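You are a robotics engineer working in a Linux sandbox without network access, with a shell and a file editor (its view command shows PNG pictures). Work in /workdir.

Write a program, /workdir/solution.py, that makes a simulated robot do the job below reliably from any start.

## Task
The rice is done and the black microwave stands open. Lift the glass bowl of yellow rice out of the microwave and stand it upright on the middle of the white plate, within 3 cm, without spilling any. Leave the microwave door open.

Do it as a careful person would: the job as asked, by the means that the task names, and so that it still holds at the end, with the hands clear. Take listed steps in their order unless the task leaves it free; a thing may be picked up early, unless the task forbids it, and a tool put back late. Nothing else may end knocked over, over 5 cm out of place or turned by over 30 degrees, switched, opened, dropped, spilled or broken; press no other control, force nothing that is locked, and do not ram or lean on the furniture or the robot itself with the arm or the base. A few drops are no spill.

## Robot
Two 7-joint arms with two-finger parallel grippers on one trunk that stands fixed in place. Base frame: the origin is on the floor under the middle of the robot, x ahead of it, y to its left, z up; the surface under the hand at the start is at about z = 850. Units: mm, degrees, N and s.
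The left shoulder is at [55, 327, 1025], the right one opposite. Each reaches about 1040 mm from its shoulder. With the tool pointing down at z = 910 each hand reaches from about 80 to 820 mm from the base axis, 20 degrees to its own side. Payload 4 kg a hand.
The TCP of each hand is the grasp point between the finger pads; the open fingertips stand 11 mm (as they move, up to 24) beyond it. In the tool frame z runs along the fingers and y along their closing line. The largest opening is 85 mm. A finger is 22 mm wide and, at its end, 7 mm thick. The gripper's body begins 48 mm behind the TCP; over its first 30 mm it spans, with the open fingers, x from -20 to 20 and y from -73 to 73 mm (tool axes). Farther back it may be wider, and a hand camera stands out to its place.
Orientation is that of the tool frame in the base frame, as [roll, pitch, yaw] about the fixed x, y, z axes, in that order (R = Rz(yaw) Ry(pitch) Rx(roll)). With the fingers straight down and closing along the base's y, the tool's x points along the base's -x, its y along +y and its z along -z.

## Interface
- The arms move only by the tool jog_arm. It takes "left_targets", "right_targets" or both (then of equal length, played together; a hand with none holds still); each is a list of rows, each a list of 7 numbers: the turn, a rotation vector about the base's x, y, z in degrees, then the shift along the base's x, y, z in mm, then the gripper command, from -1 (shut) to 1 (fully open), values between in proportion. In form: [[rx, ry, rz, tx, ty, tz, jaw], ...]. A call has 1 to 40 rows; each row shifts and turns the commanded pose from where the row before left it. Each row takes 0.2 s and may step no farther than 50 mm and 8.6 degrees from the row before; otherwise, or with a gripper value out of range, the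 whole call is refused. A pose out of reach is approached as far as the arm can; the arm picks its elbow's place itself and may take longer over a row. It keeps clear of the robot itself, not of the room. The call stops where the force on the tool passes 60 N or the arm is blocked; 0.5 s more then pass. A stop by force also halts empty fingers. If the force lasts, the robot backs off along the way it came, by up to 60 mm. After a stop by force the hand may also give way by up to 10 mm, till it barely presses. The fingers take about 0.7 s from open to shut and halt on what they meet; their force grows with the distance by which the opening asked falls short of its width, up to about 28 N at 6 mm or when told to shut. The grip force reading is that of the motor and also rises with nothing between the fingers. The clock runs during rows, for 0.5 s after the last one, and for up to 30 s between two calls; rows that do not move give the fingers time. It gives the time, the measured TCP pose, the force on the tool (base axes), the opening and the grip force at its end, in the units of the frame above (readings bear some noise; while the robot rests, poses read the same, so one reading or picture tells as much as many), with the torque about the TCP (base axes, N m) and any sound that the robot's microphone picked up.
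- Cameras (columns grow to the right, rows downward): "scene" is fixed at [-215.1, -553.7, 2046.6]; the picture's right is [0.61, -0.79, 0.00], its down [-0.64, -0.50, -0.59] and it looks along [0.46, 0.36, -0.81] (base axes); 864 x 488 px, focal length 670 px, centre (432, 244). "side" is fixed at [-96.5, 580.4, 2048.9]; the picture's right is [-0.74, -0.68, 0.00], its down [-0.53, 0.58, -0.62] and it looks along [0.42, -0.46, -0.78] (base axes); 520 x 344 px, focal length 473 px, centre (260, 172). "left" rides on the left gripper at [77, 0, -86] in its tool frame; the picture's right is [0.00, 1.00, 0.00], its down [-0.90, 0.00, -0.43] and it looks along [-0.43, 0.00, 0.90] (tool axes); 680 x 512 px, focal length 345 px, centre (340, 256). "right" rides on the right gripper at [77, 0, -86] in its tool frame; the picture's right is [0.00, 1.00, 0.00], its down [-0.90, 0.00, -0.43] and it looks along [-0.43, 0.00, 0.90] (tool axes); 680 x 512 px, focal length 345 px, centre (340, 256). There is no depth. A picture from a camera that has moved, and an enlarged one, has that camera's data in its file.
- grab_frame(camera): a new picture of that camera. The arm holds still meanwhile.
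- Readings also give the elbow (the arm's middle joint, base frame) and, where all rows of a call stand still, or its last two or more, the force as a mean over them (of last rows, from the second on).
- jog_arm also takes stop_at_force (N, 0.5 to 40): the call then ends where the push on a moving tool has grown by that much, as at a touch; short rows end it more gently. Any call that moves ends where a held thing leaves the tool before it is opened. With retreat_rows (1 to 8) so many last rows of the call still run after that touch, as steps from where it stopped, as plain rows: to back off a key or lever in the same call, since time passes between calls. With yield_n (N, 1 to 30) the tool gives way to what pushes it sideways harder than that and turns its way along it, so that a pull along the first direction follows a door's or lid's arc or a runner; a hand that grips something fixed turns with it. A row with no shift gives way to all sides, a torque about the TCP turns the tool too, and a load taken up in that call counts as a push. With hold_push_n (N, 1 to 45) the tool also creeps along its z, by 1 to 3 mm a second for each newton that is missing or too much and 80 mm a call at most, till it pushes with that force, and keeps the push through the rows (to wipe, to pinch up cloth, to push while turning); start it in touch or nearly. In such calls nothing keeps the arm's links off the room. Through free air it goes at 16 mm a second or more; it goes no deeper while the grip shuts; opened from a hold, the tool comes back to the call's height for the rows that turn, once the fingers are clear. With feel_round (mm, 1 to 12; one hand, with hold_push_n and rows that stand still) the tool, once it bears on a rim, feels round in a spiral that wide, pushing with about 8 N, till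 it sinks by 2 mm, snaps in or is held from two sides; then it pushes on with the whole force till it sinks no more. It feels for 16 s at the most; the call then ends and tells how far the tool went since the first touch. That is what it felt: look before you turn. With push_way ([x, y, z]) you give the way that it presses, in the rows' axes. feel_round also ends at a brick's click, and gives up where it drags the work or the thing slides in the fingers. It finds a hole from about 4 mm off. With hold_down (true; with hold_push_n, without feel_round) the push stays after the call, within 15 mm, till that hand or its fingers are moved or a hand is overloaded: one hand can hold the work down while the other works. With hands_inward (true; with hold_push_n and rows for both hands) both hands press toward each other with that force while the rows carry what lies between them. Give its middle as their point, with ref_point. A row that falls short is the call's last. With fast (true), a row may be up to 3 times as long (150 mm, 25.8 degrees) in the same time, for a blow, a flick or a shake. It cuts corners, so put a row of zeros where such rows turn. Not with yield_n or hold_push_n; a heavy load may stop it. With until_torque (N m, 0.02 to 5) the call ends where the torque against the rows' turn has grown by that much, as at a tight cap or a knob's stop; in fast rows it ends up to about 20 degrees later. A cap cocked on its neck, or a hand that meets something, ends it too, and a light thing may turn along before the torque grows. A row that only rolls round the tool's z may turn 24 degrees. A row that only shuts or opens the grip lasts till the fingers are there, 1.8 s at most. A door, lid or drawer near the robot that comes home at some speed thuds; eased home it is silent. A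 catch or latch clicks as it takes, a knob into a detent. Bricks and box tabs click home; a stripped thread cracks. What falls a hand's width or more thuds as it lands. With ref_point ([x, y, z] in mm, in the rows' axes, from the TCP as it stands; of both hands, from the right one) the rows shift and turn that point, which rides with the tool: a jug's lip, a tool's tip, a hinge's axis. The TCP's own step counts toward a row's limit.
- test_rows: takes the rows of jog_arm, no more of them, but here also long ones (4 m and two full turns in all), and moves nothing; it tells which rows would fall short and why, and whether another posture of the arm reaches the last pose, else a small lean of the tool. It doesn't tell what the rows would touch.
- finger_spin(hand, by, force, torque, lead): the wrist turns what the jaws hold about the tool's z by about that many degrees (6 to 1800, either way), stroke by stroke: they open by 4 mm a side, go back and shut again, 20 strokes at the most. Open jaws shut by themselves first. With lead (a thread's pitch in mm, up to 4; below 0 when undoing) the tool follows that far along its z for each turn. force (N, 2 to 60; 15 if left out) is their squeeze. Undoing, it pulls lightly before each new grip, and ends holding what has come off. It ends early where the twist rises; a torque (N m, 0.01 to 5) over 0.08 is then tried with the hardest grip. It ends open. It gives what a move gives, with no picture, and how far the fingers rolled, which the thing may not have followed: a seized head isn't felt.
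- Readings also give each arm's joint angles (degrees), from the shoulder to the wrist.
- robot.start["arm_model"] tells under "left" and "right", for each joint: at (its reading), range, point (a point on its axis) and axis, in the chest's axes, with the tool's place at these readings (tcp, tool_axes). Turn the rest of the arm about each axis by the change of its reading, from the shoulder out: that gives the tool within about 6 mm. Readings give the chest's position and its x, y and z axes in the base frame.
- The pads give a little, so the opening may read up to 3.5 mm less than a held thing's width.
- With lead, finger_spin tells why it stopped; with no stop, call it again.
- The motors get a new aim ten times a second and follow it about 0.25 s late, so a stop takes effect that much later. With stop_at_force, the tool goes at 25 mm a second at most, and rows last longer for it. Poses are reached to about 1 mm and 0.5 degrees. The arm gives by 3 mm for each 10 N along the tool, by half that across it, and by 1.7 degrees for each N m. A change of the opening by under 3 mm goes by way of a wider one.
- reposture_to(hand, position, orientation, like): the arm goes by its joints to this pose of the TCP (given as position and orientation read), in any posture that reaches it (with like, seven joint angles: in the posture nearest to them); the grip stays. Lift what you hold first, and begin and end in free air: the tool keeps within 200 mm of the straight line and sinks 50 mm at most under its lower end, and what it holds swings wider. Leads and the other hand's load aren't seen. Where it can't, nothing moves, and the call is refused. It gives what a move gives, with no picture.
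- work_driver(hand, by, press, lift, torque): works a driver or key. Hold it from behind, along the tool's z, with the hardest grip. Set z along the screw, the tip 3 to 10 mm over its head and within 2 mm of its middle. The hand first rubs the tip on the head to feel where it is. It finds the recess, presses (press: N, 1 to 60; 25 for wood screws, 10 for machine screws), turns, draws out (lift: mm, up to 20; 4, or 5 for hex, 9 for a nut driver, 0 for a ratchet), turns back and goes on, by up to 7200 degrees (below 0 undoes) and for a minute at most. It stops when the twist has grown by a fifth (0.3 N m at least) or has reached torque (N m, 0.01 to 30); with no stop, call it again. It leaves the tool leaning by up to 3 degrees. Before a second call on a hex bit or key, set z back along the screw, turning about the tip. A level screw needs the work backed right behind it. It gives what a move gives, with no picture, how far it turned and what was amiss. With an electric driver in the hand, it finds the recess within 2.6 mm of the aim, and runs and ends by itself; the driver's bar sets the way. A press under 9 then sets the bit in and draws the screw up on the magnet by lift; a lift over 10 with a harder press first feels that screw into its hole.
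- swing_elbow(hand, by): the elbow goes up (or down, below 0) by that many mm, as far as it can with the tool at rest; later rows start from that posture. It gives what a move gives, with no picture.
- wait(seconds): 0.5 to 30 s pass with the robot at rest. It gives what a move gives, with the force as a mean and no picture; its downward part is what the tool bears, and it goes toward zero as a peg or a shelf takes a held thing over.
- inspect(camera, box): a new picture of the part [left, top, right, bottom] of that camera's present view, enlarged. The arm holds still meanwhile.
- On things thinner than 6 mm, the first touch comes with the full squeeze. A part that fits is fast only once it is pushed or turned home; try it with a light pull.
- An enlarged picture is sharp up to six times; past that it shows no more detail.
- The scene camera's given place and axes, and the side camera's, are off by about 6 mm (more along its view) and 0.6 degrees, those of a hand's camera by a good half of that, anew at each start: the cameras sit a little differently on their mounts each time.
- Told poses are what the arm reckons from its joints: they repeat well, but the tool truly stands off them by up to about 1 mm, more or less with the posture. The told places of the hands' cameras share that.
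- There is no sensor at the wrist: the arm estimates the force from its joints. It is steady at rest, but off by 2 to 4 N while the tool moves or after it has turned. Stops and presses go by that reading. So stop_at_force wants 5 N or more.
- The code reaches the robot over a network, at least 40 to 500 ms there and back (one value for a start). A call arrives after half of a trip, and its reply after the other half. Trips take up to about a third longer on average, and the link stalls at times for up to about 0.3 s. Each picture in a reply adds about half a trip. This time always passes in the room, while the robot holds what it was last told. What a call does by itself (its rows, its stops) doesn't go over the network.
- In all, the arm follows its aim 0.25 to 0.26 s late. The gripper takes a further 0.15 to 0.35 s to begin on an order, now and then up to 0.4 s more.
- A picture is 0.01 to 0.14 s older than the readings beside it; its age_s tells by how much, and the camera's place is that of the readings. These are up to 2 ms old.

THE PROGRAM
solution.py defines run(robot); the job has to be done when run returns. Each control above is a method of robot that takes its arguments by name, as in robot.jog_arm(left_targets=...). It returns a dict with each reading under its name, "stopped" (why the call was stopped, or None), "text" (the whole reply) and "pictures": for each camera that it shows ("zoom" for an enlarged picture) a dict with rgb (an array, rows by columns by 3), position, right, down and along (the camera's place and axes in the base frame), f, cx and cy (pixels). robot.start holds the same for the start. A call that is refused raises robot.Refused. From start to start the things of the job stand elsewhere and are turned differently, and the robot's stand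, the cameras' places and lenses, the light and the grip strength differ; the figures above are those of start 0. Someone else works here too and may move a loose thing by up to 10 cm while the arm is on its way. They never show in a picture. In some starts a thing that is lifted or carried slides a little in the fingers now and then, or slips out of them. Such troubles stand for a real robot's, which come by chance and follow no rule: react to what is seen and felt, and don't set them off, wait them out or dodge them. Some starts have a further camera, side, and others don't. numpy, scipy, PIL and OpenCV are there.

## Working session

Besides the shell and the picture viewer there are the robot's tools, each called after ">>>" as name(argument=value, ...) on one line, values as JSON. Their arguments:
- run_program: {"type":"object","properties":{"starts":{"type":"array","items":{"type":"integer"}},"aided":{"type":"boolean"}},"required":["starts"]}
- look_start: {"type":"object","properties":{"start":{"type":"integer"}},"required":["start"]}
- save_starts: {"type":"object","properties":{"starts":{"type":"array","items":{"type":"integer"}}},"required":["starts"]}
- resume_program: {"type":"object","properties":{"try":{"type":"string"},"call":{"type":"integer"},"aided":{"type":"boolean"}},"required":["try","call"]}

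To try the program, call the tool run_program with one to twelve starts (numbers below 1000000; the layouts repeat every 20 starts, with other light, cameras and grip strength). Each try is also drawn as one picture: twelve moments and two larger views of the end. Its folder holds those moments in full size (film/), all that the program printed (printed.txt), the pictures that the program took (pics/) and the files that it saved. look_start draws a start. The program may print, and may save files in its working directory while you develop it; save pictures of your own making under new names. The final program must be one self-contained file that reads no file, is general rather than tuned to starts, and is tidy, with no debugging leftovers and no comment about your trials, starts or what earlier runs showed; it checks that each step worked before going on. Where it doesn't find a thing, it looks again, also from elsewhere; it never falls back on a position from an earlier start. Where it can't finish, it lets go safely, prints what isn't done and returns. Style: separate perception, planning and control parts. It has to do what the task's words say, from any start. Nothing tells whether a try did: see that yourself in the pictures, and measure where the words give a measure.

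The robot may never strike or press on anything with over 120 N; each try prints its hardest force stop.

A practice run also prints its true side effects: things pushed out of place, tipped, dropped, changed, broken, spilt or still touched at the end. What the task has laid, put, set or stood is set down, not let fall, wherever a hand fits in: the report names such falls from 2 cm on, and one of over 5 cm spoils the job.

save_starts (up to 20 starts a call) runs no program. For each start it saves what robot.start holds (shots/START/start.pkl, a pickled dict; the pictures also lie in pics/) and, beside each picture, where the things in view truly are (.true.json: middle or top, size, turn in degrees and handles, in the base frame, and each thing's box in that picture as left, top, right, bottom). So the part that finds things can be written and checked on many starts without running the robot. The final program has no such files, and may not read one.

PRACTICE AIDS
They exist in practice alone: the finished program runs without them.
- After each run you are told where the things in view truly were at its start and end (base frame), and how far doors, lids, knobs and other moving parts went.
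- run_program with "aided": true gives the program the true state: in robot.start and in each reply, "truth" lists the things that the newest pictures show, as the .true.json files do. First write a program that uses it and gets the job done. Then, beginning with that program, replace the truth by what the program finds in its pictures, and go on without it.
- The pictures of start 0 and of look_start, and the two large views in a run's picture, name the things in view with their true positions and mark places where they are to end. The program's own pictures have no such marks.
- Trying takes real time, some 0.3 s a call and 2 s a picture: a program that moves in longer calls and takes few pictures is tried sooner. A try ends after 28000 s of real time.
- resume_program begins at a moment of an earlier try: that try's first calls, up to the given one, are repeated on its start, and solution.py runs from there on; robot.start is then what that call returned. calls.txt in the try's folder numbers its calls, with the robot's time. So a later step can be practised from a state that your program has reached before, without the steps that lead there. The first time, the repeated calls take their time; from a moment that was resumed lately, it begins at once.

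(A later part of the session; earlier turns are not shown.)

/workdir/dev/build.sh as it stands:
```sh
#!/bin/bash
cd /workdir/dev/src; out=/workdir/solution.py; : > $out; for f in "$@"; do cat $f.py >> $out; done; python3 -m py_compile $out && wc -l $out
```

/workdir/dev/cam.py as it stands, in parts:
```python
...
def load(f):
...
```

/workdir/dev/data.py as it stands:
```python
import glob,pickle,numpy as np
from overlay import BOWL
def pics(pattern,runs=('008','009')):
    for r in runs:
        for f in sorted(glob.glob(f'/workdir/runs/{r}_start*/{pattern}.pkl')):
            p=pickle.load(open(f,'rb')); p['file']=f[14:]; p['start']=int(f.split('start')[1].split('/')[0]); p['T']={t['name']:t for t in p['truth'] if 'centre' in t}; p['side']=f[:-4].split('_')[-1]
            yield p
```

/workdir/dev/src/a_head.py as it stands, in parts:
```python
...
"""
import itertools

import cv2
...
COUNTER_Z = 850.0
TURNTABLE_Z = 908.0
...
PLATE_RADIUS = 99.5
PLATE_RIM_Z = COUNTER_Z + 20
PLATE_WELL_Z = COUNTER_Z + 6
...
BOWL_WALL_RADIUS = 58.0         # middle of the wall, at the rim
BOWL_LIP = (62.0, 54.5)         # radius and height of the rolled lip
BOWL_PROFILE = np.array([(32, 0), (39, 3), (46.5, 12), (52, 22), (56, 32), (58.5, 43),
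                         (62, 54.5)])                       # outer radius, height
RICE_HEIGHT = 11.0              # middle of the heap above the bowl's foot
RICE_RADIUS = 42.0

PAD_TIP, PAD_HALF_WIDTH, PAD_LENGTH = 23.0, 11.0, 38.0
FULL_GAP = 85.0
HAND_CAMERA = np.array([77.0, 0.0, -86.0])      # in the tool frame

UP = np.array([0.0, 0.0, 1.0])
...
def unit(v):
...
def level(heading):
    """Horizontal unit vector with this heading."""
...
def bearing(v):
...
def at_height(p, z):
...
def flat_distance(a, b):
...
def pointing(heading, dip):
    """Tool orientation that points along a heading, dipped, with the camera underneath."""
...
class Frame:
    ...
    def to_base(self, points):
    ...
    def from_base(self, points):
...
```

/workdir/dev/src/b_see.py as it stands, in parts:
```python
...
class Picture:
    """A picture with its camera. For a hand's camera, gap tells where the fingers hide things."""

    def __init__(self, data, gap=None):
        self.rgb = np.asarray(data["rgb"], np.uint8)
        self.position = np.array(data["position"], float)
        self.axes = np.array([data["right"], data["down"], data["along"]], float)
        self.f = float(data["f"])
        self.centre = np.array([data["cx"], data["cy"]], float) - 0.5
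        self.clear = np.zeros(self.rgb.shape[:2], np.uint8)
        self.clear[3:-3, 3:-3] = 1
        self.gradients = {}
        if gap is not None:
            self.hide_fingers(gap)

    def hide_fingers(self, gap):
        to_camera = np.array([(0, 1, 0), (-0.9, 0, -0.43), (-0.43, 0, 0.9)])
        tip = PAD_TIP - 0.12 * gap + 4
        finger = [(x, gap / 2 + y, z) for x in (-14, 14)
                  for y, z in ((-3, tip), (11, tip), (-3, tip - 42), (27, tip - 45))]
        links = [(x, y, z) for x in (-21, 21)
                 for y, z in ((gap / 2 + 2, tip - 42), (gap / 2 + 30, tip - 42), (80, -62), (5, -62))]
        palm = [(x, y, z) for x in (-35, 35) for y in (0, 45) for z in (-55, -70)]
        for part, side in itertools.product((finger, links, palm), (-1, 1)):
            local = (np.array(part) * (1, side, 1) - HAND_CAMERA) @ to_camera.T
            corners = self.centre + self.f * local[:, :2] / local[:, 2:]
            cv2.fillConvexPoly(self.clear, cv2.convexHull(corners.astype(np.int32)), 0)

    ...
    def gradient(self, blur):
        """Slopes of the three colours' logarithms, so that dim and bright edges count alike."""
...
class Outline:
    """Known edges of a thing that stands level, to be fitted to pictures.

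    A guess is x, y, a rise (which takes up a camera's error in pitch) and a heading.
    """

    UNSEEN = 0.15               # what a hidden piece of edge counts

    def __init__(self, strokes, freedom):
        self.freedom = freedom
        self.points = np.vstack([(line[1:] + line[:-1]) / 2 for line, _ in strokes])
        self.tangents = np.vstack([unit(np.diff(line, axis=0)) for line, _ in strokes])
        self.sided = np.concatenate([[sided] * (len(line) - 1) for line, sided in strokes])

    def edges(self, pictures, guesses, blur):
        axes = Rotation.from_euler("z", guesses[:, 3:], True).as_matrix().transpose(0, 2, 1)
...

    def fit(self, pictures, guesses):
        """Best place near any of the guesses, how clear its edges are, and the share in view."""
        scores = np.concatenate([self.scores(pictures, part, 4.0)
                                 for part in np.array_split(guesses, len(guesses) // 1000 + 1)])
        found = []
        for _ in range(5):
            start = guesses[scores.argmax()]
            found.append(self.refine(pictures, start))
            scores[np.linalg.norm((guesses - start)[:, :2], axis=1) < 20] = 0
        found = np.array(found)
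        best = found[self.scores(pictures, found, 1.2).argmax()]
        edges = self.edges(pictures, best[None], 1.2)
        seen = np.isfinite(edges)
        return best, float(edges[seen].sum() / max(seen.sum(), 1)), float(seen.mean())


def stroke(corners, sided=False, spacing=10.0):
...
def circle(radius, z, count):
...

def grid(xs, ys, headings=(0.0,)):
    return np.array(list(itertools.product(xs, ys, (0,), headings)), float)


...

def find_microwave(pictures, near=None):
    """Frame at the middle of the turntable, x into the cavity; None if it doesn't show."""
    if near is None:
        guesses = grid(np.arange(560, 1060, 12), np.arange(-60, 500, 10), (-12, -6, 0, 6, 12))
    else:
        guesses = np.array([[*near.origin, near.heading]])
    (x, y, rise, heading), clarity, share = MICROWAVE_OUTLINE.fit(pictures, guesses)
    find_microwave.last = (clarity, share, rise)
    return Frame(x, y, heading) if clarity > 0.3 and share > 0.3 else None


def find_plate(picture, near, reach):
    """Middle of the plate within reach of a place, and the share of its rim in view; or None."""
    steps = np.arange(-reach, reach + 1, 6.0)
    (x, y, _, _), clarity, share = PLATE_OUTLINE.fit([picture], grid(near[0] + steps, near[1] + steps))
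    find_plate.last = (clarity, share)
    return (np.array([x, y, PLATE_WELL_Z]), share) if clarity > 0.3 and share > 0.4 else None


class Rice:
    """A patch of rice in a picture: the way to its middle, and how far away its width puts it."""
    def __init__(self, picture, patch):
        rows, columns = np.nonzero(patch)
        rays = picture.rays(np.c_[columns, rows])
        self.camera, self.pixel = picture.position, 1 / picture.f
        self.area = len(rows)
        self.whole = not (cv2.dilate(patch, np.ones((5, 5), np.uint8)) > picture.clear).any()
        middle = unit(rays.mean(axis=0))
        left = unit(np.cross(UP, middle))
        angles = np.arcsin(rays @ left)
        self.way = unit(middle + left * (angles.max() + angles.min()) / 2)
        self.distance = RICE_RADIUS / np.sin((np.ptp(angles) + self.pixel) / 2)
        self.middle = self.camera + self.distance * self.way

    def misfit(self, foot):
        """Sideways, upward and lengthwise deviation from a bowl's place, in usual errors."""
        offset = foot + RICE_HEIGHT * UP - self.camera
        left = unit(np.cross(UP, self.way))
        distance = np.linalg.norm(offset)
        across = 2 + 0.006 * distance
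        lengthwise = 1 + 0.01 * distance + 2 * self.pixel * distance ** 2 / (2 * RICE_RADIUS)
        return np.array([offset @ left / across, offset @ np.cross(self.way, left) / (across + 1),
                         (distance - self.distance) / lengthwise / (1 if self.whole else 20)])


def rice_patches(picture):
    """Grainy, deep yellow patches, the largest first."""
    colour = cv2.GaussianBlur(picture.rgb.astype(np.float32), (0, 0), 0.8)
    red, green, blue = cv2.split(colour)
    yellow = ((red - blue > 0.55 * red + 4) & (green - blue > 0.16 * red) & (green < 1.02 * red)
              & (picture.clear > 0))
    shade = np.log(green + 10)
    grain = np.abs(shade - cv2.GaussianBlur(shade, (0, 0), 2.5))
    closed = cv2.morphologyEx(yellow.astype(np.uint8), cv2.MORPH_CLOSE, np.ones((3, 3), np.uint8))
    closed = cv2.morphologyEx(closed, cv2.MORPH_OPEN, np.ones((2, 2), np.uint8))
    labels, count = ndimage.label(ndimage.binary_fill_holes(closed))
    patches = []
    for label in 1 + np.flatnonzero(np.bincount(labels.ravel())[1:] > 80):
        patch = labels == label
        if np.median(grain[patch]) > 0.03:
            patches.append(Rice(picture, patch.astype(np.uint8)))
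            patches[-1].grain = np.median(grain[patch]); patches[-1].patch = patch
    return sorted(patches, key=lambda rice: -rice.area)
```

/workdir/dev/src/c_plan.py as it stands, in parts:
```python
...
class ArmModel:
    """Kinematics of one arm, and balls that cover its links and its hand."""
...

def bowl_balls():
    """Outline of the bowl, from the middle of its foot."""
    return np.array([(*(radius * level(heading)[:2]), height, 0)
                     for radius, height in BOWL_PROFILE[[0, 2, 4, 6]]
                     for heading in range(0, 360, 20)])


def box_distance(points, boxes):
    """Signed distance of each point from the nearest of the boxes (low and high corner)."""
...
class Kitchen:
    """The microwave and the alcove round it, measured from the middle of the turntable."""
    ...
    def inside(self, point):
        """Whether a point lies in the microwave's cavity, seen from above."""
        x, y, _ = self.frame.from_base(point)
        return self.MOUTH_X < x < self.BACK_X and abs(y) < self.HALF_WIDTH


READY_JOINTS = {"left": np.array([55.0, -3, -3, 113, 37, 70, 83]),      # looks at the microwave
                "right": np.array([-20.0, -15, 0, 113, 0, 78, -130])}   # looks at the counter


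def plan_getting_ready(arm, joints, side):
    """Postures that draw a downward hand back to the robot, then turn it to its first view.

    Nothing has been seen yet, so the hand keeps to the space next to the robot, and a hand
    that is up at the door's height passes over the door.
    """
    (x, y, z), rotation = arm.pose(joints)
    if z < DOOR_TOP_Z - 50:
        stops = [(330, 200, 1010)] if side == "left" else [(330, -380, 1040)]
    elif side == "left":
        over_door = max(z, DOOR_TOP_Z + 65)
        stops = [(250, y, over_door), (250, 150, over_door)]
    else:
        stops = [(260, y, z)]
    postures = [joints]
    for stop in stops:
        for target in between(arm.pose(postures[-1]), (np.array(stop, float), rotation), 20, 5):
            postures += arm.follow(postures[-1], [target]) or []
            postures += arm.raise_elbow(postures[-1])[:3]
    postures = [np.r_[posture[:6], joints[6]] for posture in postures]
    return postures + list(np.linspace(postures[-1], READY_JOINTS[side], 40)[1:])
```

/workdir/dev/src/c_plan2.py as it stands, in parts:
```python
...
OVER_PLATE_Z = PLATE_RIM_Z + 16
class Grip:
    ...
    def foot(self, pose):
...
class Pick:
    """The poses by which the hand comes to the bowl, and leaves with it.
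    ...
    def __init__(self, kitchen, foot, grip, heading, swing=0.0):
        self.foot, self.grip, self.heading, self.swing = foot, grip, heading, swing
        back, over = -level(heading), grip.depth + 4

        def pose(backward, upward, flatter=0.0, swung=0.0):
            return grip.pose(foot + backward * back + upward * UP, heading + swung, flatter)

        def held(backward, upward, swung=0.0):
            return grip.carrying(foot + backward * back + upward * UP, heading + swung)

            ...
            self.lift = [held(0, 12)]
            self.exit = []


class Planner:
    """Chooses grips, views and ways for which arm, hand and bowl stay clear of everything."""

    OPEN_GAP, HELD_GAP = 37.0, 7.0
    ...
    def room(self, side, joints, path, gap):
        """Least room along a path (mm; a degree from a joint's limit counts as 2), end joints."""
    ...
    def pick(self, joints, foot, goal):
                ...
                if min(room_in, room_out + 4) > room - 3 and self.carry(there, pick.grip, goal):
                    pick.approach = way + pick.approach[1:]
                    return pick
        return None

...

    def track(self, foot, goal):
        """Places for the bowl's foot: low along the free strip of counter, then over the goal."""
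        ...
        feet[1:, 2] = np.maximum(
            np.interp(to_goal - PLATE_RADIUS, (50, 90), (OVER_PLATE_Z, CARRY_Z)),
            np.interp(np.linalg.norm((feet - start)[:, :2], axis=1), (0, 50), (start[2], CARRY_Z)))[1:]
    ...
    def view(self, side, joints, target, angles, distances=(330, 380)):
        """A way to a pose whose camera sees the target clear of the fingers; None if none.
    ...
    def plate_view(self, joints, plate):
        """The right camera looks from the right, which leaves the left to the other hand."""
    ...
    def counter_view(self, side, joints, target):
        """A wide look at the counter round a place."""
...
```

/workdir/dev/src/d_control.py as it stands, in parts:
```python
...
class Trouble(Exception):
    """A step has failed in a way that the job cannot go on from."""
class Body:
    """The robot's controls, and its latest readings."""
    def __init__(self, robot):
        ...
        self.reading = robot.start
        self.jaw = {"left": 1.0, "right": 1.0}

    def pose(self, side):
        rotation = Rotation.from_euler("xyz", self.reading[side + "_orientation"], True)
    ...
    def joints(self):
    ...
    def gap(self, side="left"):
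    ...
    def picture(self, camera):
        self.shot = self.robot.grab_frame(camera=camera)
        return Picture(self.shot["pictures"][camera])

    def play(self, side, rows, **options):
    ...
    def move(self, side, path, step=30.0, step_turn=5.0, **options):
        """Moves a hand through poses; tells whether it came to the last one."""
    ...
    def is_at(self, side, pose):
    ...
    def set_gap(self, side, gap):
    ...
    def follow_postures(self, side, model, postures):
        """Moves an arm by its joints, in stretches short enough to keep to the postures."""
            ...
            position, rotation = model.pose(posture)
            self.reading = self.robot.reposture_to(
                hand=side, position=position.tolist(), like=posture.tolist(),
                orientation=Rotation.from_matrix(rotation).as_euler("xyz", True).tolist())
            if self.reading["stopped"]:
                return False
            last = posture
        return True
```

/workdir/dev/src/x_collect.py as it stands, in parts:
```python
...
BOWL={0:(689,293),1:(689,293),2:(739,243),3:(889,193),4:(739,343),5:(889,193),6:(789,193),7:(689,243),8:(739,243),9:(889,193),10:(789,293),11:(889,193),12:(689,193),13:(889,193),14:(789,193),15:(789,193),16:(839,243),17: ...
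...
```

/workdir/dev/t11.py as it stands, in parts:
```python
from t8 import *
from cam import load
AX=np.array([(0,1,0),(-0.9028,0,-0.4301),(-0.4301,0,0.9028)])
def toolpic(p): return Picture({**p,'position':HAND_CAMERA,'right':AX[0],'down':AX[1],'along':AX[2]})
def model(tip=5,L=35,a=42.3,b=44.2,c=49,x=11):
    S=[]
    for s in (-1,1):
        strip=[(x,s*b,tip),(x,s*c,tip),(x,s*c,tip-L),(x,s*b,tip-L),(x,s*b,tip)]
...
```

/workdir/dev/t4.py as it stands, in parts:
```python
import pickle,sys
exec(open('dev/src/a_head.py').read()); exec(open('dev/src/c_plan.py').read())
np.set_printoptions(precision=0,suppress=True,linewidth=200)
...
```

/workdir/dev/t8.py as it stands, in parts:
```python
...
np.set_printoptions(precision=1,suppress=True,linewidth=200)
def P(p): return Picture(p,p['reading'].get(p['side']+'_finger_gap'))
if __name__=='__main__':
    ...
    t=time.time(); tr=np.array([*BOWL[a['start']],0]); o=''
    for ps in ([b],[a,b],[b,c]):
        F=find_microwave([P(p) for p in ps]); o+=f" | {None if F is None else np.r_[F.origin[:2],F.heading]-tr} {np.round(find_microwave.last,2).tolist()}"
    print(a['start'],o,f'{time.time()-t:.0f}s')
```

```bash
cd /workdir; python3 - <<'E'
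s=open('dev/src/a_head.py').read()
s=s.replace("HAND_CAMERA = np.array([77.0, 0.0, -86.0])      # in the tool frame\n","""HAND_CAMERA = np.array([77.0, 0.0, -86.0])      # place and right, down, along in the tool frame
HAND_CAMERA_AXES = np.array([(0, 1, 0), (-0.9028, 0, -0.4301), (-0.4301, 0, 0.9028)])
""")
open('dev/src/a_head.py','w').write(s)
s=open('dev/src/b_see.py').read()
s=s.replace('''    """A picture with its camera. For a hand's camera, gap tells where the fingers hide things."""

    def __init__(self, data, gap=None):
''','''    """A picture with its camera.

    A hand's camera also has its shift on the mount, and the gap of the fingers before it.
    """

    def __init__(self, data, gap=None, shift=np.zeros(3)):
''')
s=s.replace('''        self.position = np.array(data["position"], float)
        self.axes = np.array([data["right"], data["down"], data["along"]], float)
''','''        self.axes = np.array([data["right"], data["down"], data["along"]], float)
        self.position = data["position"] + self.axes.T @ HAND_CAMERA_AXES @ shift
''')
s=s.replace("self.hide_fingers(gap)","self.hide_fingers(gap, HAND_CAMERA + shift)").replace("""    def hide_fingers(self, gap):
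        to_camera = np.array([(0, 1, 0), (-0.9, 0, -0.43), (-0.43, 0, 0.9)])
        tip = PAD_TIP - 0.12 * gap + 4
""","""    def hide_fingers(self, gap, camera):
        tip = PAD_TIP + 2 - 0.0018 * gap ** 2
""").replace("- HAND_CAMERA) @ to_camera.T","- camera) @ HAND_CAMERA_AXES.T")
s=s.replace('''    UNSEEN = 0.15               # what a hidden piece of edge counts
''','''    UNSEEN = 0.15               # what a hidden piece of edge counts
''')
s=s.replace('''    def fit(self, pictures, guesses):
''','''    def fit(self, pictures, guesses):
''').replace("np.linalg.norm((guesses - start)[:, :2], axis=1) < 20]","np.linalg.norm((guesses - start)[:, :3], axis=1) < 15 * self.freedom[0]]")
s=s.replace('''def grid(xs, ys, headings=(0.0,)):
    return np.array(list(itertools.product(xs, ys, (0,), headings)), float)
''','''def grid(xs, ys, rises=(0,), headings=(0,)):
    return np.array(list(itertools.product(xs, ys, rises, headings)), float)
''').replace("np.arange(-60, 500, 10), (-12, -6, 0, 6, 12))","np.arange(-60, 500, 10), headings=(-12, -6, 0, 6, 12))")
s=s.replace('''

def find_microwave(''','''FINGER_OUTLINE = Outline(                       # the wide open pads, in the tool frame
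    [stroke([(x, side * y, z) for x, y, z in corners], spacing=1.5) for side in (-1, 1) for corners in (
        [(11.4, 44.2, 8.5), (11.4, 49.2, 8.5), (11.4, 49.2, -26.5), (11.4, 44.2, -26.5), (11.4, 44.2, 8.5)],
        [(9.4, 42, 8.5), (-7.6, 42, 8.5)], [(-9.6, 42, 5.5), (-9.6, 42, -26.5)])],
    freedom=(0.25, 0.25, 0.25, 0))


def find_camera_shift(data):
    """How far a hand's camera sits off its told place, from where it shows the open fingers."""
    picture = Picture({**data, "position": HAND_CAMERA, **dict(zip(("right", "down", "along"), HAND_CAMERA_AXES))})
    steps = np.arange(-12, 12.1, 2)
    guess, clarity, _ = FINGER_OUTLINE.fit([picture], grid(steps, steps, steps))
    return -guess[:3] if clarity > 0.5 else np.zeros(3)


def find_microwave(''',1)
a=s.index("def rice_patches")
s=s[:a]+'''def rice_patches(picture):
    """Grainy, deep yellow patches, the largest first.

    Each grows from its clearest part into the parts that reflections on the glass make pale.
    """
    red, green, blue = cv2.split(cv2.GaussianBlur(picture.rgb.astype(np.float32), (0, 0), 0.9))
    yellowness = (0.35 * red + 0.65 * green - blue) / (0.35 * red + 0.65 * green + 10)
    warm = (green < 1.03 * red) & (green > 0.4 * red) & (picture.clear > 0)
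    shade = np.log(green + 10)
    grain = cv2.blur(np.abs(shade - cv2.GaussianBlur(shade, (0, 0), 2.5)), (5, 5))
    square = np.ones((3, 3), np.uint8)
    seeds = cv2.morphologyEx((warm & (yellowness > 0.5) & (grain > 0.03)).astype(np.uint8),
                             cv2.MORPH_OPEN, square)
    labels, _ = ndimage.label(seeds)
    sizes = np.bincount(labels.ravel())[1:]
    patches, taken = [], np.zeros(seeds.shape, bool)
    for index in np.argsort(-sizes)[:6]:
        seed = labels == index + 1
        if sizes[index] < 40 or (seed & taken).any():
            continue
        away = ndimage.distance_transform_edt(~seed) / np.sqrt(sizes[index])
        around = np.median(yellowness[(away > 0.5) & (away < 1.2)])
        least = around + 0.35 * (np.median(yellowness[seed]) - around)
        grown = (warm & (yellowness > least) & (away < 1.5)).astype(np.uint8)
        grown = cv2.morphologyEx(cv2.morphologyEx(grown, cv2.MORPH_CLOSE, square), cv2.MORPH_OPEN, square)
        patch = ndimage.binary_fill_holes(ndimage.binary_propagation(seed, mask=(grown > 0) | seed))
        taken |= patch
        if np.median(grain[patch]) > 0.035:
            patches.append(Rice(picture, patch.astype(np.uint8)))
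            patches[-1].grain = np.median(grain[patch]); patches[-1].patch = patch
    return sorted(patches, key=lambda rice: -rice.area)


def bowl_outline(camera, foot):
    """The lip of a bowl near this place, and its flanks as they show from a camera."""
    strokes = [circle(BOWL_LIP[0], BOWL_LIP[1], 60)]
    to_camera = camera - foot
    slopes = np.gradient(BOWL_PROFILE[:, 0], BOWL_PROFILE[:, 1])
    facing = (BOWL_PROFILE[:, 0] + slopes * (to_camera[2] - BOWL_PROFILE[:, 1])) / np.hypot(*to_camera[:2])
    for side in (-1, 1):
        flank = [at_height(radius * level(bearing(to_camera) + side * np.degrees(np.arccos(part))), height)
                 for (radius, height), part in zip(BOWL_PROFILE[2:], facing[2:]) if abs(part) < 0.9]
        if len(flank) > 1:
            strokes.append(stroke(flank, spacing=2.0))
    return Outline(strokes, freedom=(0.5, 0.5, 0.15, 0))


def fit_bowl(picture, foot):
    """The foot of an upright bowl near this place, and how clear its outline is."""
    steps = np.arange(-21, 22, 3.0)
    guess, clarity, _ = bowl_outline(picture.position, foot).fit(
        [picture], grid(foot[0] + steps, foot[1] + steps, (foot[2],)))
    fit_bowl.rise = guess[2] - foot[2]
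    return at_height(guess, foot[2]), clarity
'''
open('dev/src/b_see.py','w').write(s)
s=open('dev/t8.py').read()
s=s.replace("def P(p): return Picture(p,p['reading'].get(p['side']+'_finger_gap'))","""from cam import load
SH={}
def P(p):
    k=(p['start'],p['side'])
    if k not in SH: SH[k]=find_camera_shift(pickle.load(open(glob.glob('/workdir/runs/'+p['file'].split('/')[0]+f'/*ready_{k[1]}.pkl')[0],'rb')))
    return Picture(p,p['reading'].get(p['side']+'_finger_gap'),SH[k])""").replace("for ps in ([b],[a,b],[b,c]):","for ps in ([a,b],):").replace("print(a['start'],o,","print(a['start'],o,SH[(a['start'],'left')],")
open('dev/t8.py','w').write(s)
E
python3 dev/t8.py; python3 dev/t9.py look_left app0_left app1_left lift_left carry_left away_left away_right over_right | sed 's/\[d,side.*rank\]//'
```

```text
1  | [ 2.   1.  -0.2] [0.61, 0.7, 1.2] [ 0.5  3.5 -2.4] 2s
10  | [0.5 1.  0. ] [0.71, 0.82, 0.2] [-1.6  0.6  3.1] 2s
12  | [ 0.  -0.5 -0.4] [0.65, 0.79, -1.0] [-0.1  0.6  3.5] 2s
13  | [ 1.  -3.  -0.1] [0.58, 0.75, -3.4] [ 0.2  1.  -5.4] 2s
4  | [ 0.5  1.  -0.3] [0.68, 0.8, 1.8] [1.8 3.1 0.4] 2s
5  | [2.  1.  0.5] [0.59, 0.79, -0.8] [-0.5 -0.9  0.8] 3s
6  | [2.5 0.5 0.5] [0.66, 0.78, -2.2] [ 2.1 -0.5 -4. ] 2s
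7  | [ 0.5 -1.  -0.5] [0.65, 0.81, 0.0] [-2.2  0.8  2.9] 3s
8  | [ 1.  -3.  -0.8] [0.69, 0.89, 0.4] [-1.5 -1.1  6.2] 2s
9  | [ 1.   0.5 -0.3] [0.64, 0.74, -2.4] [-0.9 -1.9 -6.1] 3s
look_left 10 extra 4  mean [520.9   1.6  -2.2  27.    5.2   7.5   1.    0.1] sd [ 1.5  1.6 16.7  2.7  0.7] min [-1.3 -4.8 -4.2 -0.7  6.7] max [ 3.8 -0.2 63.7 10.3  8.8]
app0_left 14 extra 0  mean [381.1   1.4  -1.7  13.4   3.5   9.1   1.    0. ] sd [0.9 1.4 7.3 1.9 0.9] min [-0.  -3.8 -4.4 -1.1  7.6] max [ 2.6  1.5 27.5  7.2 10.9]
app1_left 14 extra 0  mean [252.    1.1  -1.3  10.4   4.1   9.    1.    0. ] sd [0.7 1.2 2.6 1.  1.1] min [-0.3 -3.1  3.1  1.2  7.4] max [ 2.5  1.3 14.7  5.8 12.1]
lift_left 14 extra 0  mean [132.9   1.6  -0.2   4.6   3.4   9.7   1.    0. ] sd [0.9 1.1 1.  0.8 1.5] min [-0.2 -1.7  2.1  1.5  7.6] max [ 2.7  2.   6.1  4.6 14.2]
carry_left 51 extra 2  mean [133.3   2.1   0.1   8.4   6.3   7.1   1.    0. ] sd [ 2.4  1.  13.7 10.3  0.8] min [-1.6 -2.4  3.6  2.6  5.7] max [ 16.5   2.  102.1  76.5   9.7]
away_left 13 extra 0  mean [231.    1.2  -1.1  11.9   5.1   8.    1.    0. ] sd [1.  1.1 1.2 0.5 0.9] min [-0.7 -3.   9.8  4.3  6.3] max [ 2.7  1.1 13.6  6.   9.6]
away_right 13 extra 0  mean [324.2   0.7   0.1  16.3   5.    7.4   1.    0. ] sd [1.6 3.  1.9 0.6 0.9] min [-2.6 -5.1 12.5  3.9  6.2] max [ 3.5  3.5 18.9  5.8  8.8]
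over_right 13 extra 0  mean [301.4   0.5  -1.2  16.7   5.5   7.8   1.    0. ] sd [1.4 3.8 3.1 1.  1. ] min [-2.2 -7.5 11.6  3.9  6.7] max [ 2.5  2.8 21.8  7.3  9.6]
```

```bash
cd /workdir; sed -i 's/^RICE_RADIUS = 42.0/RICE_RADIUS = 40.2/' dev/src/a_head.py; cat > dev/t12.py <<'E'
from t8 import *
rng=np.random.default_rng(0)
for pat in ('look_left','app0_left','app1_left','away_left','away_right'):
  rows=[]
  for p in pics('*'+pat):
    t=p['T']['glass rice bowl']; foot=at_height(t['centre'],t['foot_top_z'][0]); q=P(p)
    f,c=fit_bowl(q,foot+(*rng.uniform(-10,10,2),0)); fw=level(bearing(foot-q.position)); e=f-foot
    r=min(rice_patches(q),key=lambda r:np.linalg.norm(r.misfit(foot))); g=optimize.least_squares(lambda x:r.misfit(at_height(x,foot[2])),foot[:2]).x; e2=at_height(g,foot[2])-foot
    rows.append([e@fw,e@np.cross(UP,fw),fit_bowl.rise,100*c,e2@fw,e2@np.cross(UP,fw)])
  rows=np.array(rows); print(pat,'rim[fw,left,rise,clar] rice[fw,left] mean',rows.mean(0),'sd',rows.std(0),'min',rows.min(0),'max',rows.max(0))
for pat,reach in (('wide_right',240),('view_right',130),('exit_right',130),('over_right',130),('away_right',130)):
  rows=[]
  for p in pics('*'+pat):
    c=np.array(p['T']['side plate']['centre']); q=P(p); near=c+(*rng.uniform(-90,90,2),0) if reach<200 else np.array(BOWL[p['start']])+(-310,-540)
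    r=find_plate(q,near,reach)
    if r is None or flat_distance(r[0],c)>10: print('  BAD',p['file'],r,c,find_plate.last); continue
    rows.append([*(r[0]-c)[:2],*(100*np.array(find_plate.last))])
  rows=np.array(rows); print(pat,len(rows),'mean',rows.mean(0),'sd',rows.std(0),'min',rows.min(0),'max',rows.max(0))
o=[]
for p in list(pics('*look_left'))+list(pics('*ready_left')):
    q=P(p); find_plate(q,np.array(BOWL[p['start']])+(-310,0),130); o.append(np.round(find_plate.last,2).tolist())
print('no plate',sorted(o)[-5:])
E
python3 dev/t12.py
```

```text
look_left rim[fw,left,rise,clar] rice[fw,left] mean [14.  -1.6 -0.6 59.1  7.3 -1.6] sd [10.   2.5  2.2  8.9  7.8  1.6] min [  1.1  -7.5  -5.   42.6 -10.3  -3.9] max [33.8  1.1  2.8 74.5 18.2  1.3]
app0_left rim[fw,left,rise,clar] rice[fw,left] mean [ 4.9 -0.6  2.3 57.5 -2.1 -1.3] sd [1.6 0.9 1.2 4.1 7.  0.8] min [  1.8  -1.8   0.   52.5 -18.9  -2.5] max [ 7.7  1.2  3.8 68.5 11.3  0.1]
app1_left rim[fw,left,rise,clar] rice[fw,left] mean [ 5.6  0.1  2.2 52.3 -0.3 -1.1] sd [2.9 1.3 0.7 4.5 2.6 0.7] min [ 2.2 -1.9  1.1 47.9 -7.1 -2.4] max [12.8  2.7  3.7 65.4  4.2  0.3]
away_left rim[fw,left,rise,clar] rice[fw,left] mean [ 4.5 -0.6  0.6 60.4  1.9 -1.2] sd [1.6 1.  1.2 4.8 1.  1. ] min [ 2.5 -2.1 -1.4 52.6  0.4 -2.7] max [ 7.7  1.2  2.4 67.1  4.3  0.7]
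away_right rim[fw,left,rise,clar] rice[fw,left] mean [ 6.8 -1.2 -5.  68.6  0.2 -0.7] sd [3.5 2.1 2.2 6.7 3.8 1.7] min [ 2.3 -4.4 -8.7 50.7 -4.1 -3.5] max [12.9  2.2  0.2 76.9  6.8  2.5]
wide_right 10 mean [-0.4 -0.2 69.4 93.9] sd [ 2.2  1.   2.2 12.2] min [-3.  -2.5 65.2 68.9] max [  4.5   1.   72.8 100. ]
view_right 14 mean [ -0.2  -1.1  69.8 100. ] sd [2.  1.3 1.7 0. ] min [ -3.6  -3.3  66.  100. ] max [  3.3   1.2  73.2 100. ]
exit_right 13 mean [ -0.2  -1.1  69.9 100. ] sd [1.9 1.5 1.3 0. ] min [ -3.   -3.3  67.  100. ] max [  3.2   1.2  72.3 100. ]
over_right 13 mean [ -0.2  -1.1  62.1 100. ] sd [1.9 1.3 2.4 0. ] min [ -3.4  -2.9  59.4 100. ] max [  3.2   1.2  68.5 100. ]
away_right 13 mean [  0.   -0.8  65.  100. ] sd [1.7 1.5 5.9 0. ] min [ -3.2  -3.1  54.1 100. ] max [  3.3   2.4  71.9 100. ]
no plate [[0.37, 0.79], [0.42, 0.71], [0.48, 0.53], [0.49, 0.51], [0.5, 0.52]]
```

```bash
cd /workdir; python3 - <<'E'
s=open('dev/src/b_see.py').read()
s=s[:s.index("def bowl_outline")]
s=s.replace("            patches[-1].grain = np.median(grain[patch]); patches[-1].patch = patch\n","").replace("    find_microwave.last = (clarity, share, rise)\n","").replace("    find_plate.last = (clarity, share)\n","")
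s=s.replace("(x, y, rise, heading), clarity","(x, y, _, heading), clarity").replace("if clarity > 0.3 and share > 0.3 else None","if clarity > 0.45 and share > 0.4 else None").replace("if clarity > 0.3 and share > 0.4 else None","if clarity > 0.5 and share > 0.5 else None")
s=s.replace("""def find_microwave(pictures, near=None):""","def find_microwave(pictures):")
a=s.index("    if near is None:"); b=s.index("    (x, y, _, heading), clarity")
s=s[:a]+"    guesses = grid(np.arange(560, 1060, 12), np.arange(-60, 500, 10), headings=(-12, -6, 0, 6, 12))\n"+s[b:]
s=s.replace("""        self.middle = self.camera + self.distance * self.way
""","")
s=s.replace("""

def rice_patches(""","""
    def foot(self, z):
        \"\"\"The place of a bowl that stands at this height, and how badly it fits.\"\"\"
        fit = optimize.least_squares(lambda xy: self.misfit(at_height(xy, z)),
                                     (self.camera + self.distance * self.way)[:2])
        return at_height(fit.x, z), float(np.linalg.norm(fit.fun))

    def sag(self, foot):
        \"\"\"How much lower than at this place a bowl hangs that is seen from the side.\"\"\"
        run = flat_distance(foot, self.camera) / np.hypot(*self.way[:2])
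        return float(foot[2] + RICE_HEIGHT - self.camera[2] - run * self.way[2])


def rice_patches(""")
s+='''def find_bowl(picture, kitchen, plate):
    """Foot of the bowl where it stands on the turntable, the counter or the plate; or None."""
    for rice in rice_patches(picture):
        fits = [rice.foot(z) for z in (TURNTABLE_Z, COUNTER_Z, PLATE_WELL_Z)]
        fits = [(misfit, foot) for foot, misfit in fits if kitchen.support(foot, plate) == foot[2]]
        if fits and rice.whole and min(fits, key=lambda fit: fit[0])[0] < 4:
            return min(fits, key=lambda fit: fit[0])[1]
    return None


def find_held_rice(picture, foot):
    """The rice of a bowl that is expected at this place; None if it isn't about there."""
    way = unit(foot + RICE_HEIGHT * UP - picture.position)
    reach = 35 / np.linalg.norm(foot - picture.position)
    return next((rice for rice in rice_patches(picture) if np.linalg.norm(rice.way - way) < reach), None)
'''
open('dev/src/b_see.py','w').write(s)

s=open('dev/src/c_plan.py').read()
s=s.replace('''        return self.MOUTH_X < x < self.BACK_X and abs(y) < self.HALF_WIDTH
''','''        return self.MOUTH_X < x < self.BACK_X and abs(y) < self.HALF_WIDTH

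    def support(self, point, plate):
        """Height of what a bowl would stand on at a point; None where it cannot stand."""
        x, y, _ = self.frame.from_base(point)
        if self.inside(point):
            return TURNTABLE_Z if np.hypot(x, y) < self.TURNTABLE_RADIUS - 20 else None
        if plate is not None and flat_distance(point, plate) < PLATE_RADIUS:
            return PLATE_WELL_Z
        beside = y < self.PANEL_RIGHT_Y or x < self.MOUTH_X
        on_counter = self.EDGE_X < x < self.BACK_X and self.RIGHT_WALL_Y < y < self.HINGE_Y
        return COUNTER_Z if beside and on_counter else None
''')
s=s.replace('''def bowl_balls():
    """Outline of the bowl, from the middle of its foot."""
    return np.array([(*(radius * level(heading)[:2]), height, 0)
                     for radius, height in BOWL_PROFILE[[0, 2, 4, 6]]
                     for heading in range(0, 360, 20)])


''','')
s=s.replace('''

def plan_getting_ready''','''LOOKOUTS = [(np.array([400.0, 180, 1070]), pointing(20, 38)),           # for the left hand
            (np.array([385.0, 180, 1085]), pointing(40, 42)),
            (np.array([385.0, 150, 1085]), pointing(5, 45))]


def plan_getting_ready''').replace("# looks at the counter\n\nLOOKOUTS","# looks at the counter\nLOOKOUTS")
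open('dev/src/c_plan.py','w').write(s)

s=open('dev/src/c_plan2.py').read()
s=s.replace("(50, 90), (OVER_PLATE_Z","(80, 120), (OVER_PLATE_Z")
s=s.replace('''            self.exit = []

''','''            self.exit = []

    def moved_to(self, kitchen, foot):
        return Pick(kitchen, foot, self.grip, self.heading, self.swing)

''')
s=s.replace('''    def track(self, foot, goal):''','''    def withdrawal(self, joints, grip):
        """Poses that take the open or empty hand up from the bowl's rim and away."""
        pose = self.models["left"].pose(joints["left"])
        foot, heading = grip.foot(pose), grip.heading(pose)
        ways = []
        for swing in (0, 15, 30):
            if self.kitchen.inside(foot):
                pick = Pick(self.kitchen, at_height(foot, TURNTABLE_Z), grip, heading, swing)
                way = (pick.approach + pick.entry)[-2::-1]
                if self.kitchen.frame.from_base(foot)[0] < self.kitchen.MOUTH_X + 60:
                    way = way[-1:]
            else:
                z = max(foot[2], PLATE_WELL_Z + grip.depth + 16)
                way = [grip.pose(at_height(foot - 8 * level(heading), z), heading),
                       grip.pose(at_height(foot - 90 * level(heading), z + 40), heading + swing)]
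            ways.append((min(self.room("left", joints, way, self.OPEN_GAP)[0], 8), way))
        return max(ways, key=lambda item: item[0])[1]

    def track(self, foot, goal):''')
open('dev/src/c_plan2.py','w').write(s)

s=open('dev/src/a_head.py').read()
a=s.index("BOWL_LIP = "); b=s.index("RICE_HEIGHT")
s=s[:a]+"BOWL_RADIUS = 62.0              # over the rolled lip\n"+s[b:]
open('dev/src/a_head.py','w').write(s)
s=open('dev/src/c_plan2.py').read().replace("BOWL_LIP[0]","BOWL_RADIUS"); open('dev/src/c_plan2.py','w').write(s)

s=open('dev/src/d_control.py').read()
s=s.replace('''        self.shot = self.robot.grab_frame(camera=camera)
        return Picture(self.shot["pictures"][camera])
''','''        data = self.robot.grab_frame(camera=camera)["pictures"][camera]
        if camera not in self.jaw:
            return Picture(data)
        if camera not in self.camera_shift and self.gap(camera) > FULL_GAP - 1:
            self.camera_shift[camera] = find_camera_shift(data)
        return Picture(data, self.gap(camera), self.camera_shift.get(camera, np.zeros(3)))
''').replace('''        self.jaw = {"left": 1.0, "right": 1.0}
''','''        self.jaw = {"left": 1.0, "right": 1.0}
        self.camera_shift = {}
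''')
s=s.replace('''            self.reading = self.robot.reposture_to(
                hand=side, position=position.tolist(), like=posture.tolist(),
                orientation=Rotation.from_matrix(rotation).as_euler("xyz", True).tolist())
            if self.reading["stopped"]:
                return False
            last = posture
        return True
''','''            try:
                self.reading = self.robot.reposture_to(
                    hand=side, position=position.tolist(), like=posture.tolist(),
                    orientation=Rotation.from_matrix(rotation).as_euler("xyz", True).tolist())
            except self.robot.Refused:
                continue
            if self.reading["stopped"]:
                return False
            last = posture
        return self.is_at(side, model.pose(postures[-1]))
''')
open('dev/src/d_control.py','w').write(s)
E
cat > dev/src/e_job.py <<'E'


class Job:
    """The steps of the task. Each one checks its result, and the next looks afresh."""

    ATTEMPTS = 10
    CENTRED = 14.0              # measured distance from the plate's middle that is accepted

    def __init__(self, robot):
        self.body = Body(robot)
        self.models = {side: ArmModel(robot.start, side) for side in ("left", "right")}
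        self.kitchen = self.planner = self.plate = None
        self.grip = None        # how the hand holds the bowl, while it does
        self.firm_gap = 0.0     # the fingers' gap when they took it
        self.sag = 0.0          # how far it has slid down since

    def run(self):
        self.get_ready()
        self.survey_microwave()
        self.search_plate()
        self.body.set_gap("left", Planner.OPEN_GAP)
        expected = at_height(self.kitchen.frame.origin, TURNTABLE_Z)
        for _ in range(self.ATTEMPTS):
            self.watch_plate()
            expected = self.search_bowl(expected)
            if flat_distance(expected, self.plate) < self.CENTRED:
                return flat_distance(expected, self.plate)
            if self.pick_up(expected):
                self.carry()
                expected = self.let_go()
        raise Trouble("the bowl would not stay in the fingers or in place")

    # ---- looking ---------------------------------------------------------------------

    def get_ready(self):
        for side in ("right", "left"):
            postures = plan_getting_ready(self.models[side], self.body.joints()[side], side)
            if not self.body.follow_postures(side, self.models[side], postures):
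                raise Trouble(f"the {side} arm did not reach its first view")

    def survey_microwave(self):
        pictures = [self.body.picture("left")]
        for lookout in LOOKOUTS:
            self.go("left", [lookout])
            pictures.append(self.body.picture("left"))
            frame = find_microwave(pictures[-2:]) or find_microwave(pictures[-1:])
            if frame:
                self.kitchen = Kitchen(frame)
                self.planner = Planner(self.models, self.kitchen)
                return
        raise Trouble("the microwave was not found")

    def search_plate(self):
        """Looks over the counter until the plate shows, and aims the right camera at it."""
        spots = [(-310, -540), (-300, -740), (-320, -380), (-120, -600), (-310, -540)]
        for spot in self.kitchen.frame.to_base([(x, y, PLATE_RIM_Z) for x, y in spots]):
            way = self.planner.counter_view("right", self.body.joints(), spot)
            if way:
                self.go("right", way)
            for camera in ("right", "scene"):
                seen = find_plate(self.body.picture(camera), spot, 240)
                if seen and self.aim_at_plate(seen[0]):
                    return
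        raise Trouble("the plate was not found")

    def aim_at_plate(self, place_seen):
        way = self.planner.plate_view(self.body.joints(), place_seen)
        if way:
            self.go("right", way)
        seen = find_plate(self.body.picture("right"), place_seen, 120)
        if seen is None or seen[1] < 0.8:
            return False
        self.plate = seen[0]
        return True

    def watch_plate(self):
        """Brings the plate's place up to date; tells whether it is still where it was."""
        picture, before = self.body.picture("right"), self.plate
        seen = find_plate(picture, before, 12) or find_plate(picture, before, 150)
        if seen and flat_distance(seen[0], before) < 20:
            self.plate = seen[0]
        elif not (seen and self.aim_at_plate(seen[0])):
            self.search_plate()
        return flat_distance(self.plate, before) < 8

    def see_bowl(self, camera):
        return find_bowl(self.body.picture(camera), self.kitchen, self.plate)

    def search_bowl(self, expected):
        """The bowl's foot: from where the hands are, else from views of the likely places."""
        over_plate = flat_distance(expected, self.plate) < PLATE_RADIUS
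        for camera in ("right", "left") if over_plate else ("left", "right"):
            foot = self.see_bowl(camera)
            if foot is not None:
                return foot
        spots = [(-280, -60, COUNTER_Z), (0, 0, TURNTABLE_Z), (-320, -300, COUNTER_Z)]
        for spot in [expected, *self.kitchen.frame.to_base(spots), self.plate]:
            way = self.planner.bowl_view(self.body.joints(), spot)
            if way:
                self.go("left", way)
                foot = self.see_bowl("left")
                if foot is not None:
                    return foot
        raise Trouble("the bowl was not found standing upright")

    # ---- handling --------------------------------------------------------------------

    def go(self, side, way):
        if not self.body.move(side, way):
            raise Trouble(f"the {side} arm was held up on its way")

    def pick_up(self, foot):
        """Closes in on the bowl, looking again at each stop, and pinches its wall."""
        pick = self.planner.pick(self.body.joints(), foot, self.plate)
        if pick is None:
            raise Trouble("the hand has no room to take the bowl")
        self.go("left", pick.lead_in + pick.approach[:1])
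        for stage, leeway in enumerate((40, 20, 8)):
            seen = self.see_bowl("left")
            if seen is None or np.linalg.norm(seen - pick.foot) > leeway:
                self.go("left", (pick.approach + pick.entry)[:stage][::-1])
                return False
            pick = pick.moved_to(self.kitchen, seen)
            if stage == 0:
                arrived = self.body.move("left", pick.approach, step=20)
            else:
                way = pick.entry[:1] if stage == 1 else pick.entry
                arrived = self.body.move("left", way, step=8, step_turn=2, stop_at_force=10)
            if not arrived:
                self.go("left", (pick.approach + pick.entry)[:stage + 1][::-1])
                return False
        self.body.set_gap("left", 17)
        self.body.set_gap("left", 0)
        self.grip, self.firm_gap, self.sag = pick.grip, self.body.gap(), 0.0
        if not 4 < self.firm_gap < 12:
            self.body.set_gap("left", Planner.OPEN_GAP)
            self.withdraw()
            return False
        self.pick = pick
        return True

    def holds_firmly(self):
        """Whether the bowl still hangs as it was taken; notes how far it has slid."""
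        if self.body.gap() < 2:
            return False
        foot = self.grip.foot(self.body.pose("left"))
        rice = find_held_rice(self.body.picture("left"), foot)
        if rice:
            self.sag = max(rice.sag(foot), 0.0)
        return self.sag < self.grip.depth - 14 and self.body.gap() > self.firm_gap - self.grip.depth / 15

    def carry(self):
        """Takes the bowl toward the plate, as far as the grip stays sound."""
        for way, step in ((self.pick.lift, 6), (self.pick.exit, 22)):
            if way and not (self.body.move("left", way, step, 4) and self.holds_firmly()):
                return
        way = None
        for _ in range(20):
            if not self.watch_plate() or way is None:
                way = self.planner.carry(self.body.joints(), self.grip, self.plate)
            if not way:
                break
            leg, way = way[:4], way[4:]
            if not self.body.move("left", [(p + self.sag * UP, r) for p, r in leg], 20, 3):
                return
            foot = self.grip.foot(self.body.pose("left"))
            if not self.holds_firmly() and flat_distance(foot, self.plate) > PLATE_RADIUS + BOWL_RADIUS:
                return
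        if way is not None:
            self.centre_over_plate()

    def centre_over_plate(self):
        position, rotation = self.body.pose("left")
        foot = self.grip.foot((position, rotation)) - self.sag * UP
        rice = find_held_rice(self.body.picture("right"), foot)
        if rice and rice.whole:
            foot = rice.foot(foot[2])[0]
        self.body.move("left", [(position + at_height(self.plate - foot, 0), rotation)], 10)

    def let_go(self):
        """Lowers the bowl till it stands, opens and withdraws; tells where it should be."""
        position, rotation = self.body.pose("left")
        foot = self.grip.foot((position, rotation))
        support = self.kitchen.support(foot, self.plate) or COUNTER_Z
        if self.body.gap() > 2:
            standing = position[2] - (foot[2] - self.sag - support)
            if position[2] > standing + 16:
                self.body.move("left", [(at_height(position, standing + 12), rotation)], 8)
            for _ in range(3):
                self.body.move("left", [(at_height(position, standing - 10), rotation)], 2, stop_at_force=6)
                if self.body.pose("left")[0][2] < standing + 4:
                    break
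            self.body.set_gap("left", Planner.OPEN_GAP)
        self.withdraw()
        self.body.set_gap("left", Planner.OPEN_GAP)
        return at_height(foot, support)

    def withdraw(self):
        grip, self.grip = self.grip, None
        way = self.planner.withdrawal(self.body.joints(), grip)
        if not self.body.move("left", way, step=14, step_turn=3):
            raise Trouble("the hand was held up as it left the bowl")


def run(robot):
    job = Job(robot)
    try:
        print(f"Done: the bowl stands on the plate, {job.run():.0f} mm from its middle.")
    except (Trouble, robot.Refused) as trouble:
        print(f"Not done: the bowl does not stand on the middle of the plate ({trouble}).")
        if job.grip:
            with contextlib.suppress(Trouble, robot.Refused):
                job.let_go()
E
python3 - <<'E'
s=open('/workdir/dev/src/a_head.py').read().replace("import itertools\n","import contextlib\nimport itertools\n"); open('/workdir/dev/src/a_head.py','w').write(s)
s=open('/workdir/dev/src/c_plan2.py').read()
s=s.replace("                    pick.approach = way + pick.approach[1:]\n","                    pick.lead_in = way[:-1]\n").replace("        back, over = -level(heading), grip.depth + 4\n","        self.lead_in = []\n        back, over = -level(heading), grip.depth + 4\n")
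s+='''
    def bowl_view(self, joints, target):
        """The left camera looks at a place on the counter from above, or into the cavity."""
        ahead = bearing(target - self.models["left"].shoulder)
        dips, distances = ((22, 15), (450, 400)) if self.kitchen.inside(target) else ((40, 50), (300, 250))
        angles = [(ahead + turned, dip) for dip in dips for turned in (35, 50, 20, 65)]
        return self.view("left", joints, target, angles, distances)
'''
open('/workdir/dev/src/c_plan2.py','w').write(s)
s=open('/workdir/dev/src/e_job.py').read().replace("        self.kitchen = self.planner = self.plate = None\n","        self.kitchen = self.planner = self.plate = self.pick = None\n"); open('/workdir/dev/src/e_job.py','w').write(s)
E
cat > dev/src/x_log.py <<'E'


import pickle as _pk, functools as _ft, traceback as _tb
_LOG=[]; _run=run; _N=[0]
def _fmt(v):
    if isinstance(v,np.ndarray): return str(np.round(v,1).tolist())
    if isinstance(v,(float,np.floating)): return f'{v:.1f}'
    if isinstance(v,(bool,np.bool_,str,type(None))): return str(v)
    return type(v).__name__
def _wrap(cls,name):
    f=getattr(cls,name)
    def g(self,*a,**k):
        r=f(self,*a,**k); b=getattr(self,'body',self)
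        x=''
        if name=='holds_firmly': x=f' sag {self.sag:.1f} gap {b.gap()}/{self.firm_gap}'
        if name in('watch_plate','search_plate'): x=' '+_fmt(self.plate)
        if name=='survey_microwave': x=f' {_fmt(self.kitchen.frame.origin)} {self.kitchen.frame.heading:.1f} {[_fmt(v) for v in b.camera_shift.values()]}'
        if name=='pick_up' and r: x=f' foot {_fmt(self.pick.foot)} h{self.pick.heading:.0f} dip{self.grip.dip} side{self.grip.side} sw{self.pick.swing} gap {self.firm_gap}'
        if name=='move':
            if r: return r
            x=f" {a[0]} {k} {_fmt(b.pose(a[0])[0])} {(b.reading['stopped'] or '')[:90]}"
        _LOG.append(f"{b.reading['t']:.1f} #{_N[0]} {name} -> {_fmt(r)}{x}"); return r
    setattr(cls,name,g)
for _n in 'get_ready survey_microwave search_plate watch_plate see_bowl pick_up holds_firmly centre_over_plate let_go'.split(): _wrap(Job,_n)
_wrap(Body,'move')
def run(robot):
    grab=robot.grab_frame; init=Body.__init__; B=[]
    def _init(self,r): init(self,r); B.append(self)
    Body.__init__=_init
    class R:
        def __getattr__(s,n): return getattr(robot,n)
        def grab_frame(s,camera):
            r=grab(camera=camera); _N[0]+=1; d=dict(r['pictures'][camera]); d['truth']=r.get('truth',[]); d['reading']={k:v for k,v in B[0].reading.items() if k not in('pictures','truth','text')}; d['shift']=B[0].camera_shift.get(camera)
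            _pk.dump(d,open(f'{_N[0]:02d}_pic_{camera}.pkl','wb')); return r
    try: _run(R())
    finally: open('log.txt','w').write('\n'.join(_LOG)+'\n')
E
dev/build.sh a_head b_see c_plan c_plan2 d_control e_job x_log; python3 -m pyflakes solution.py 2>/dev/null | head
```

```text
1144 /workdir/solution.py
```

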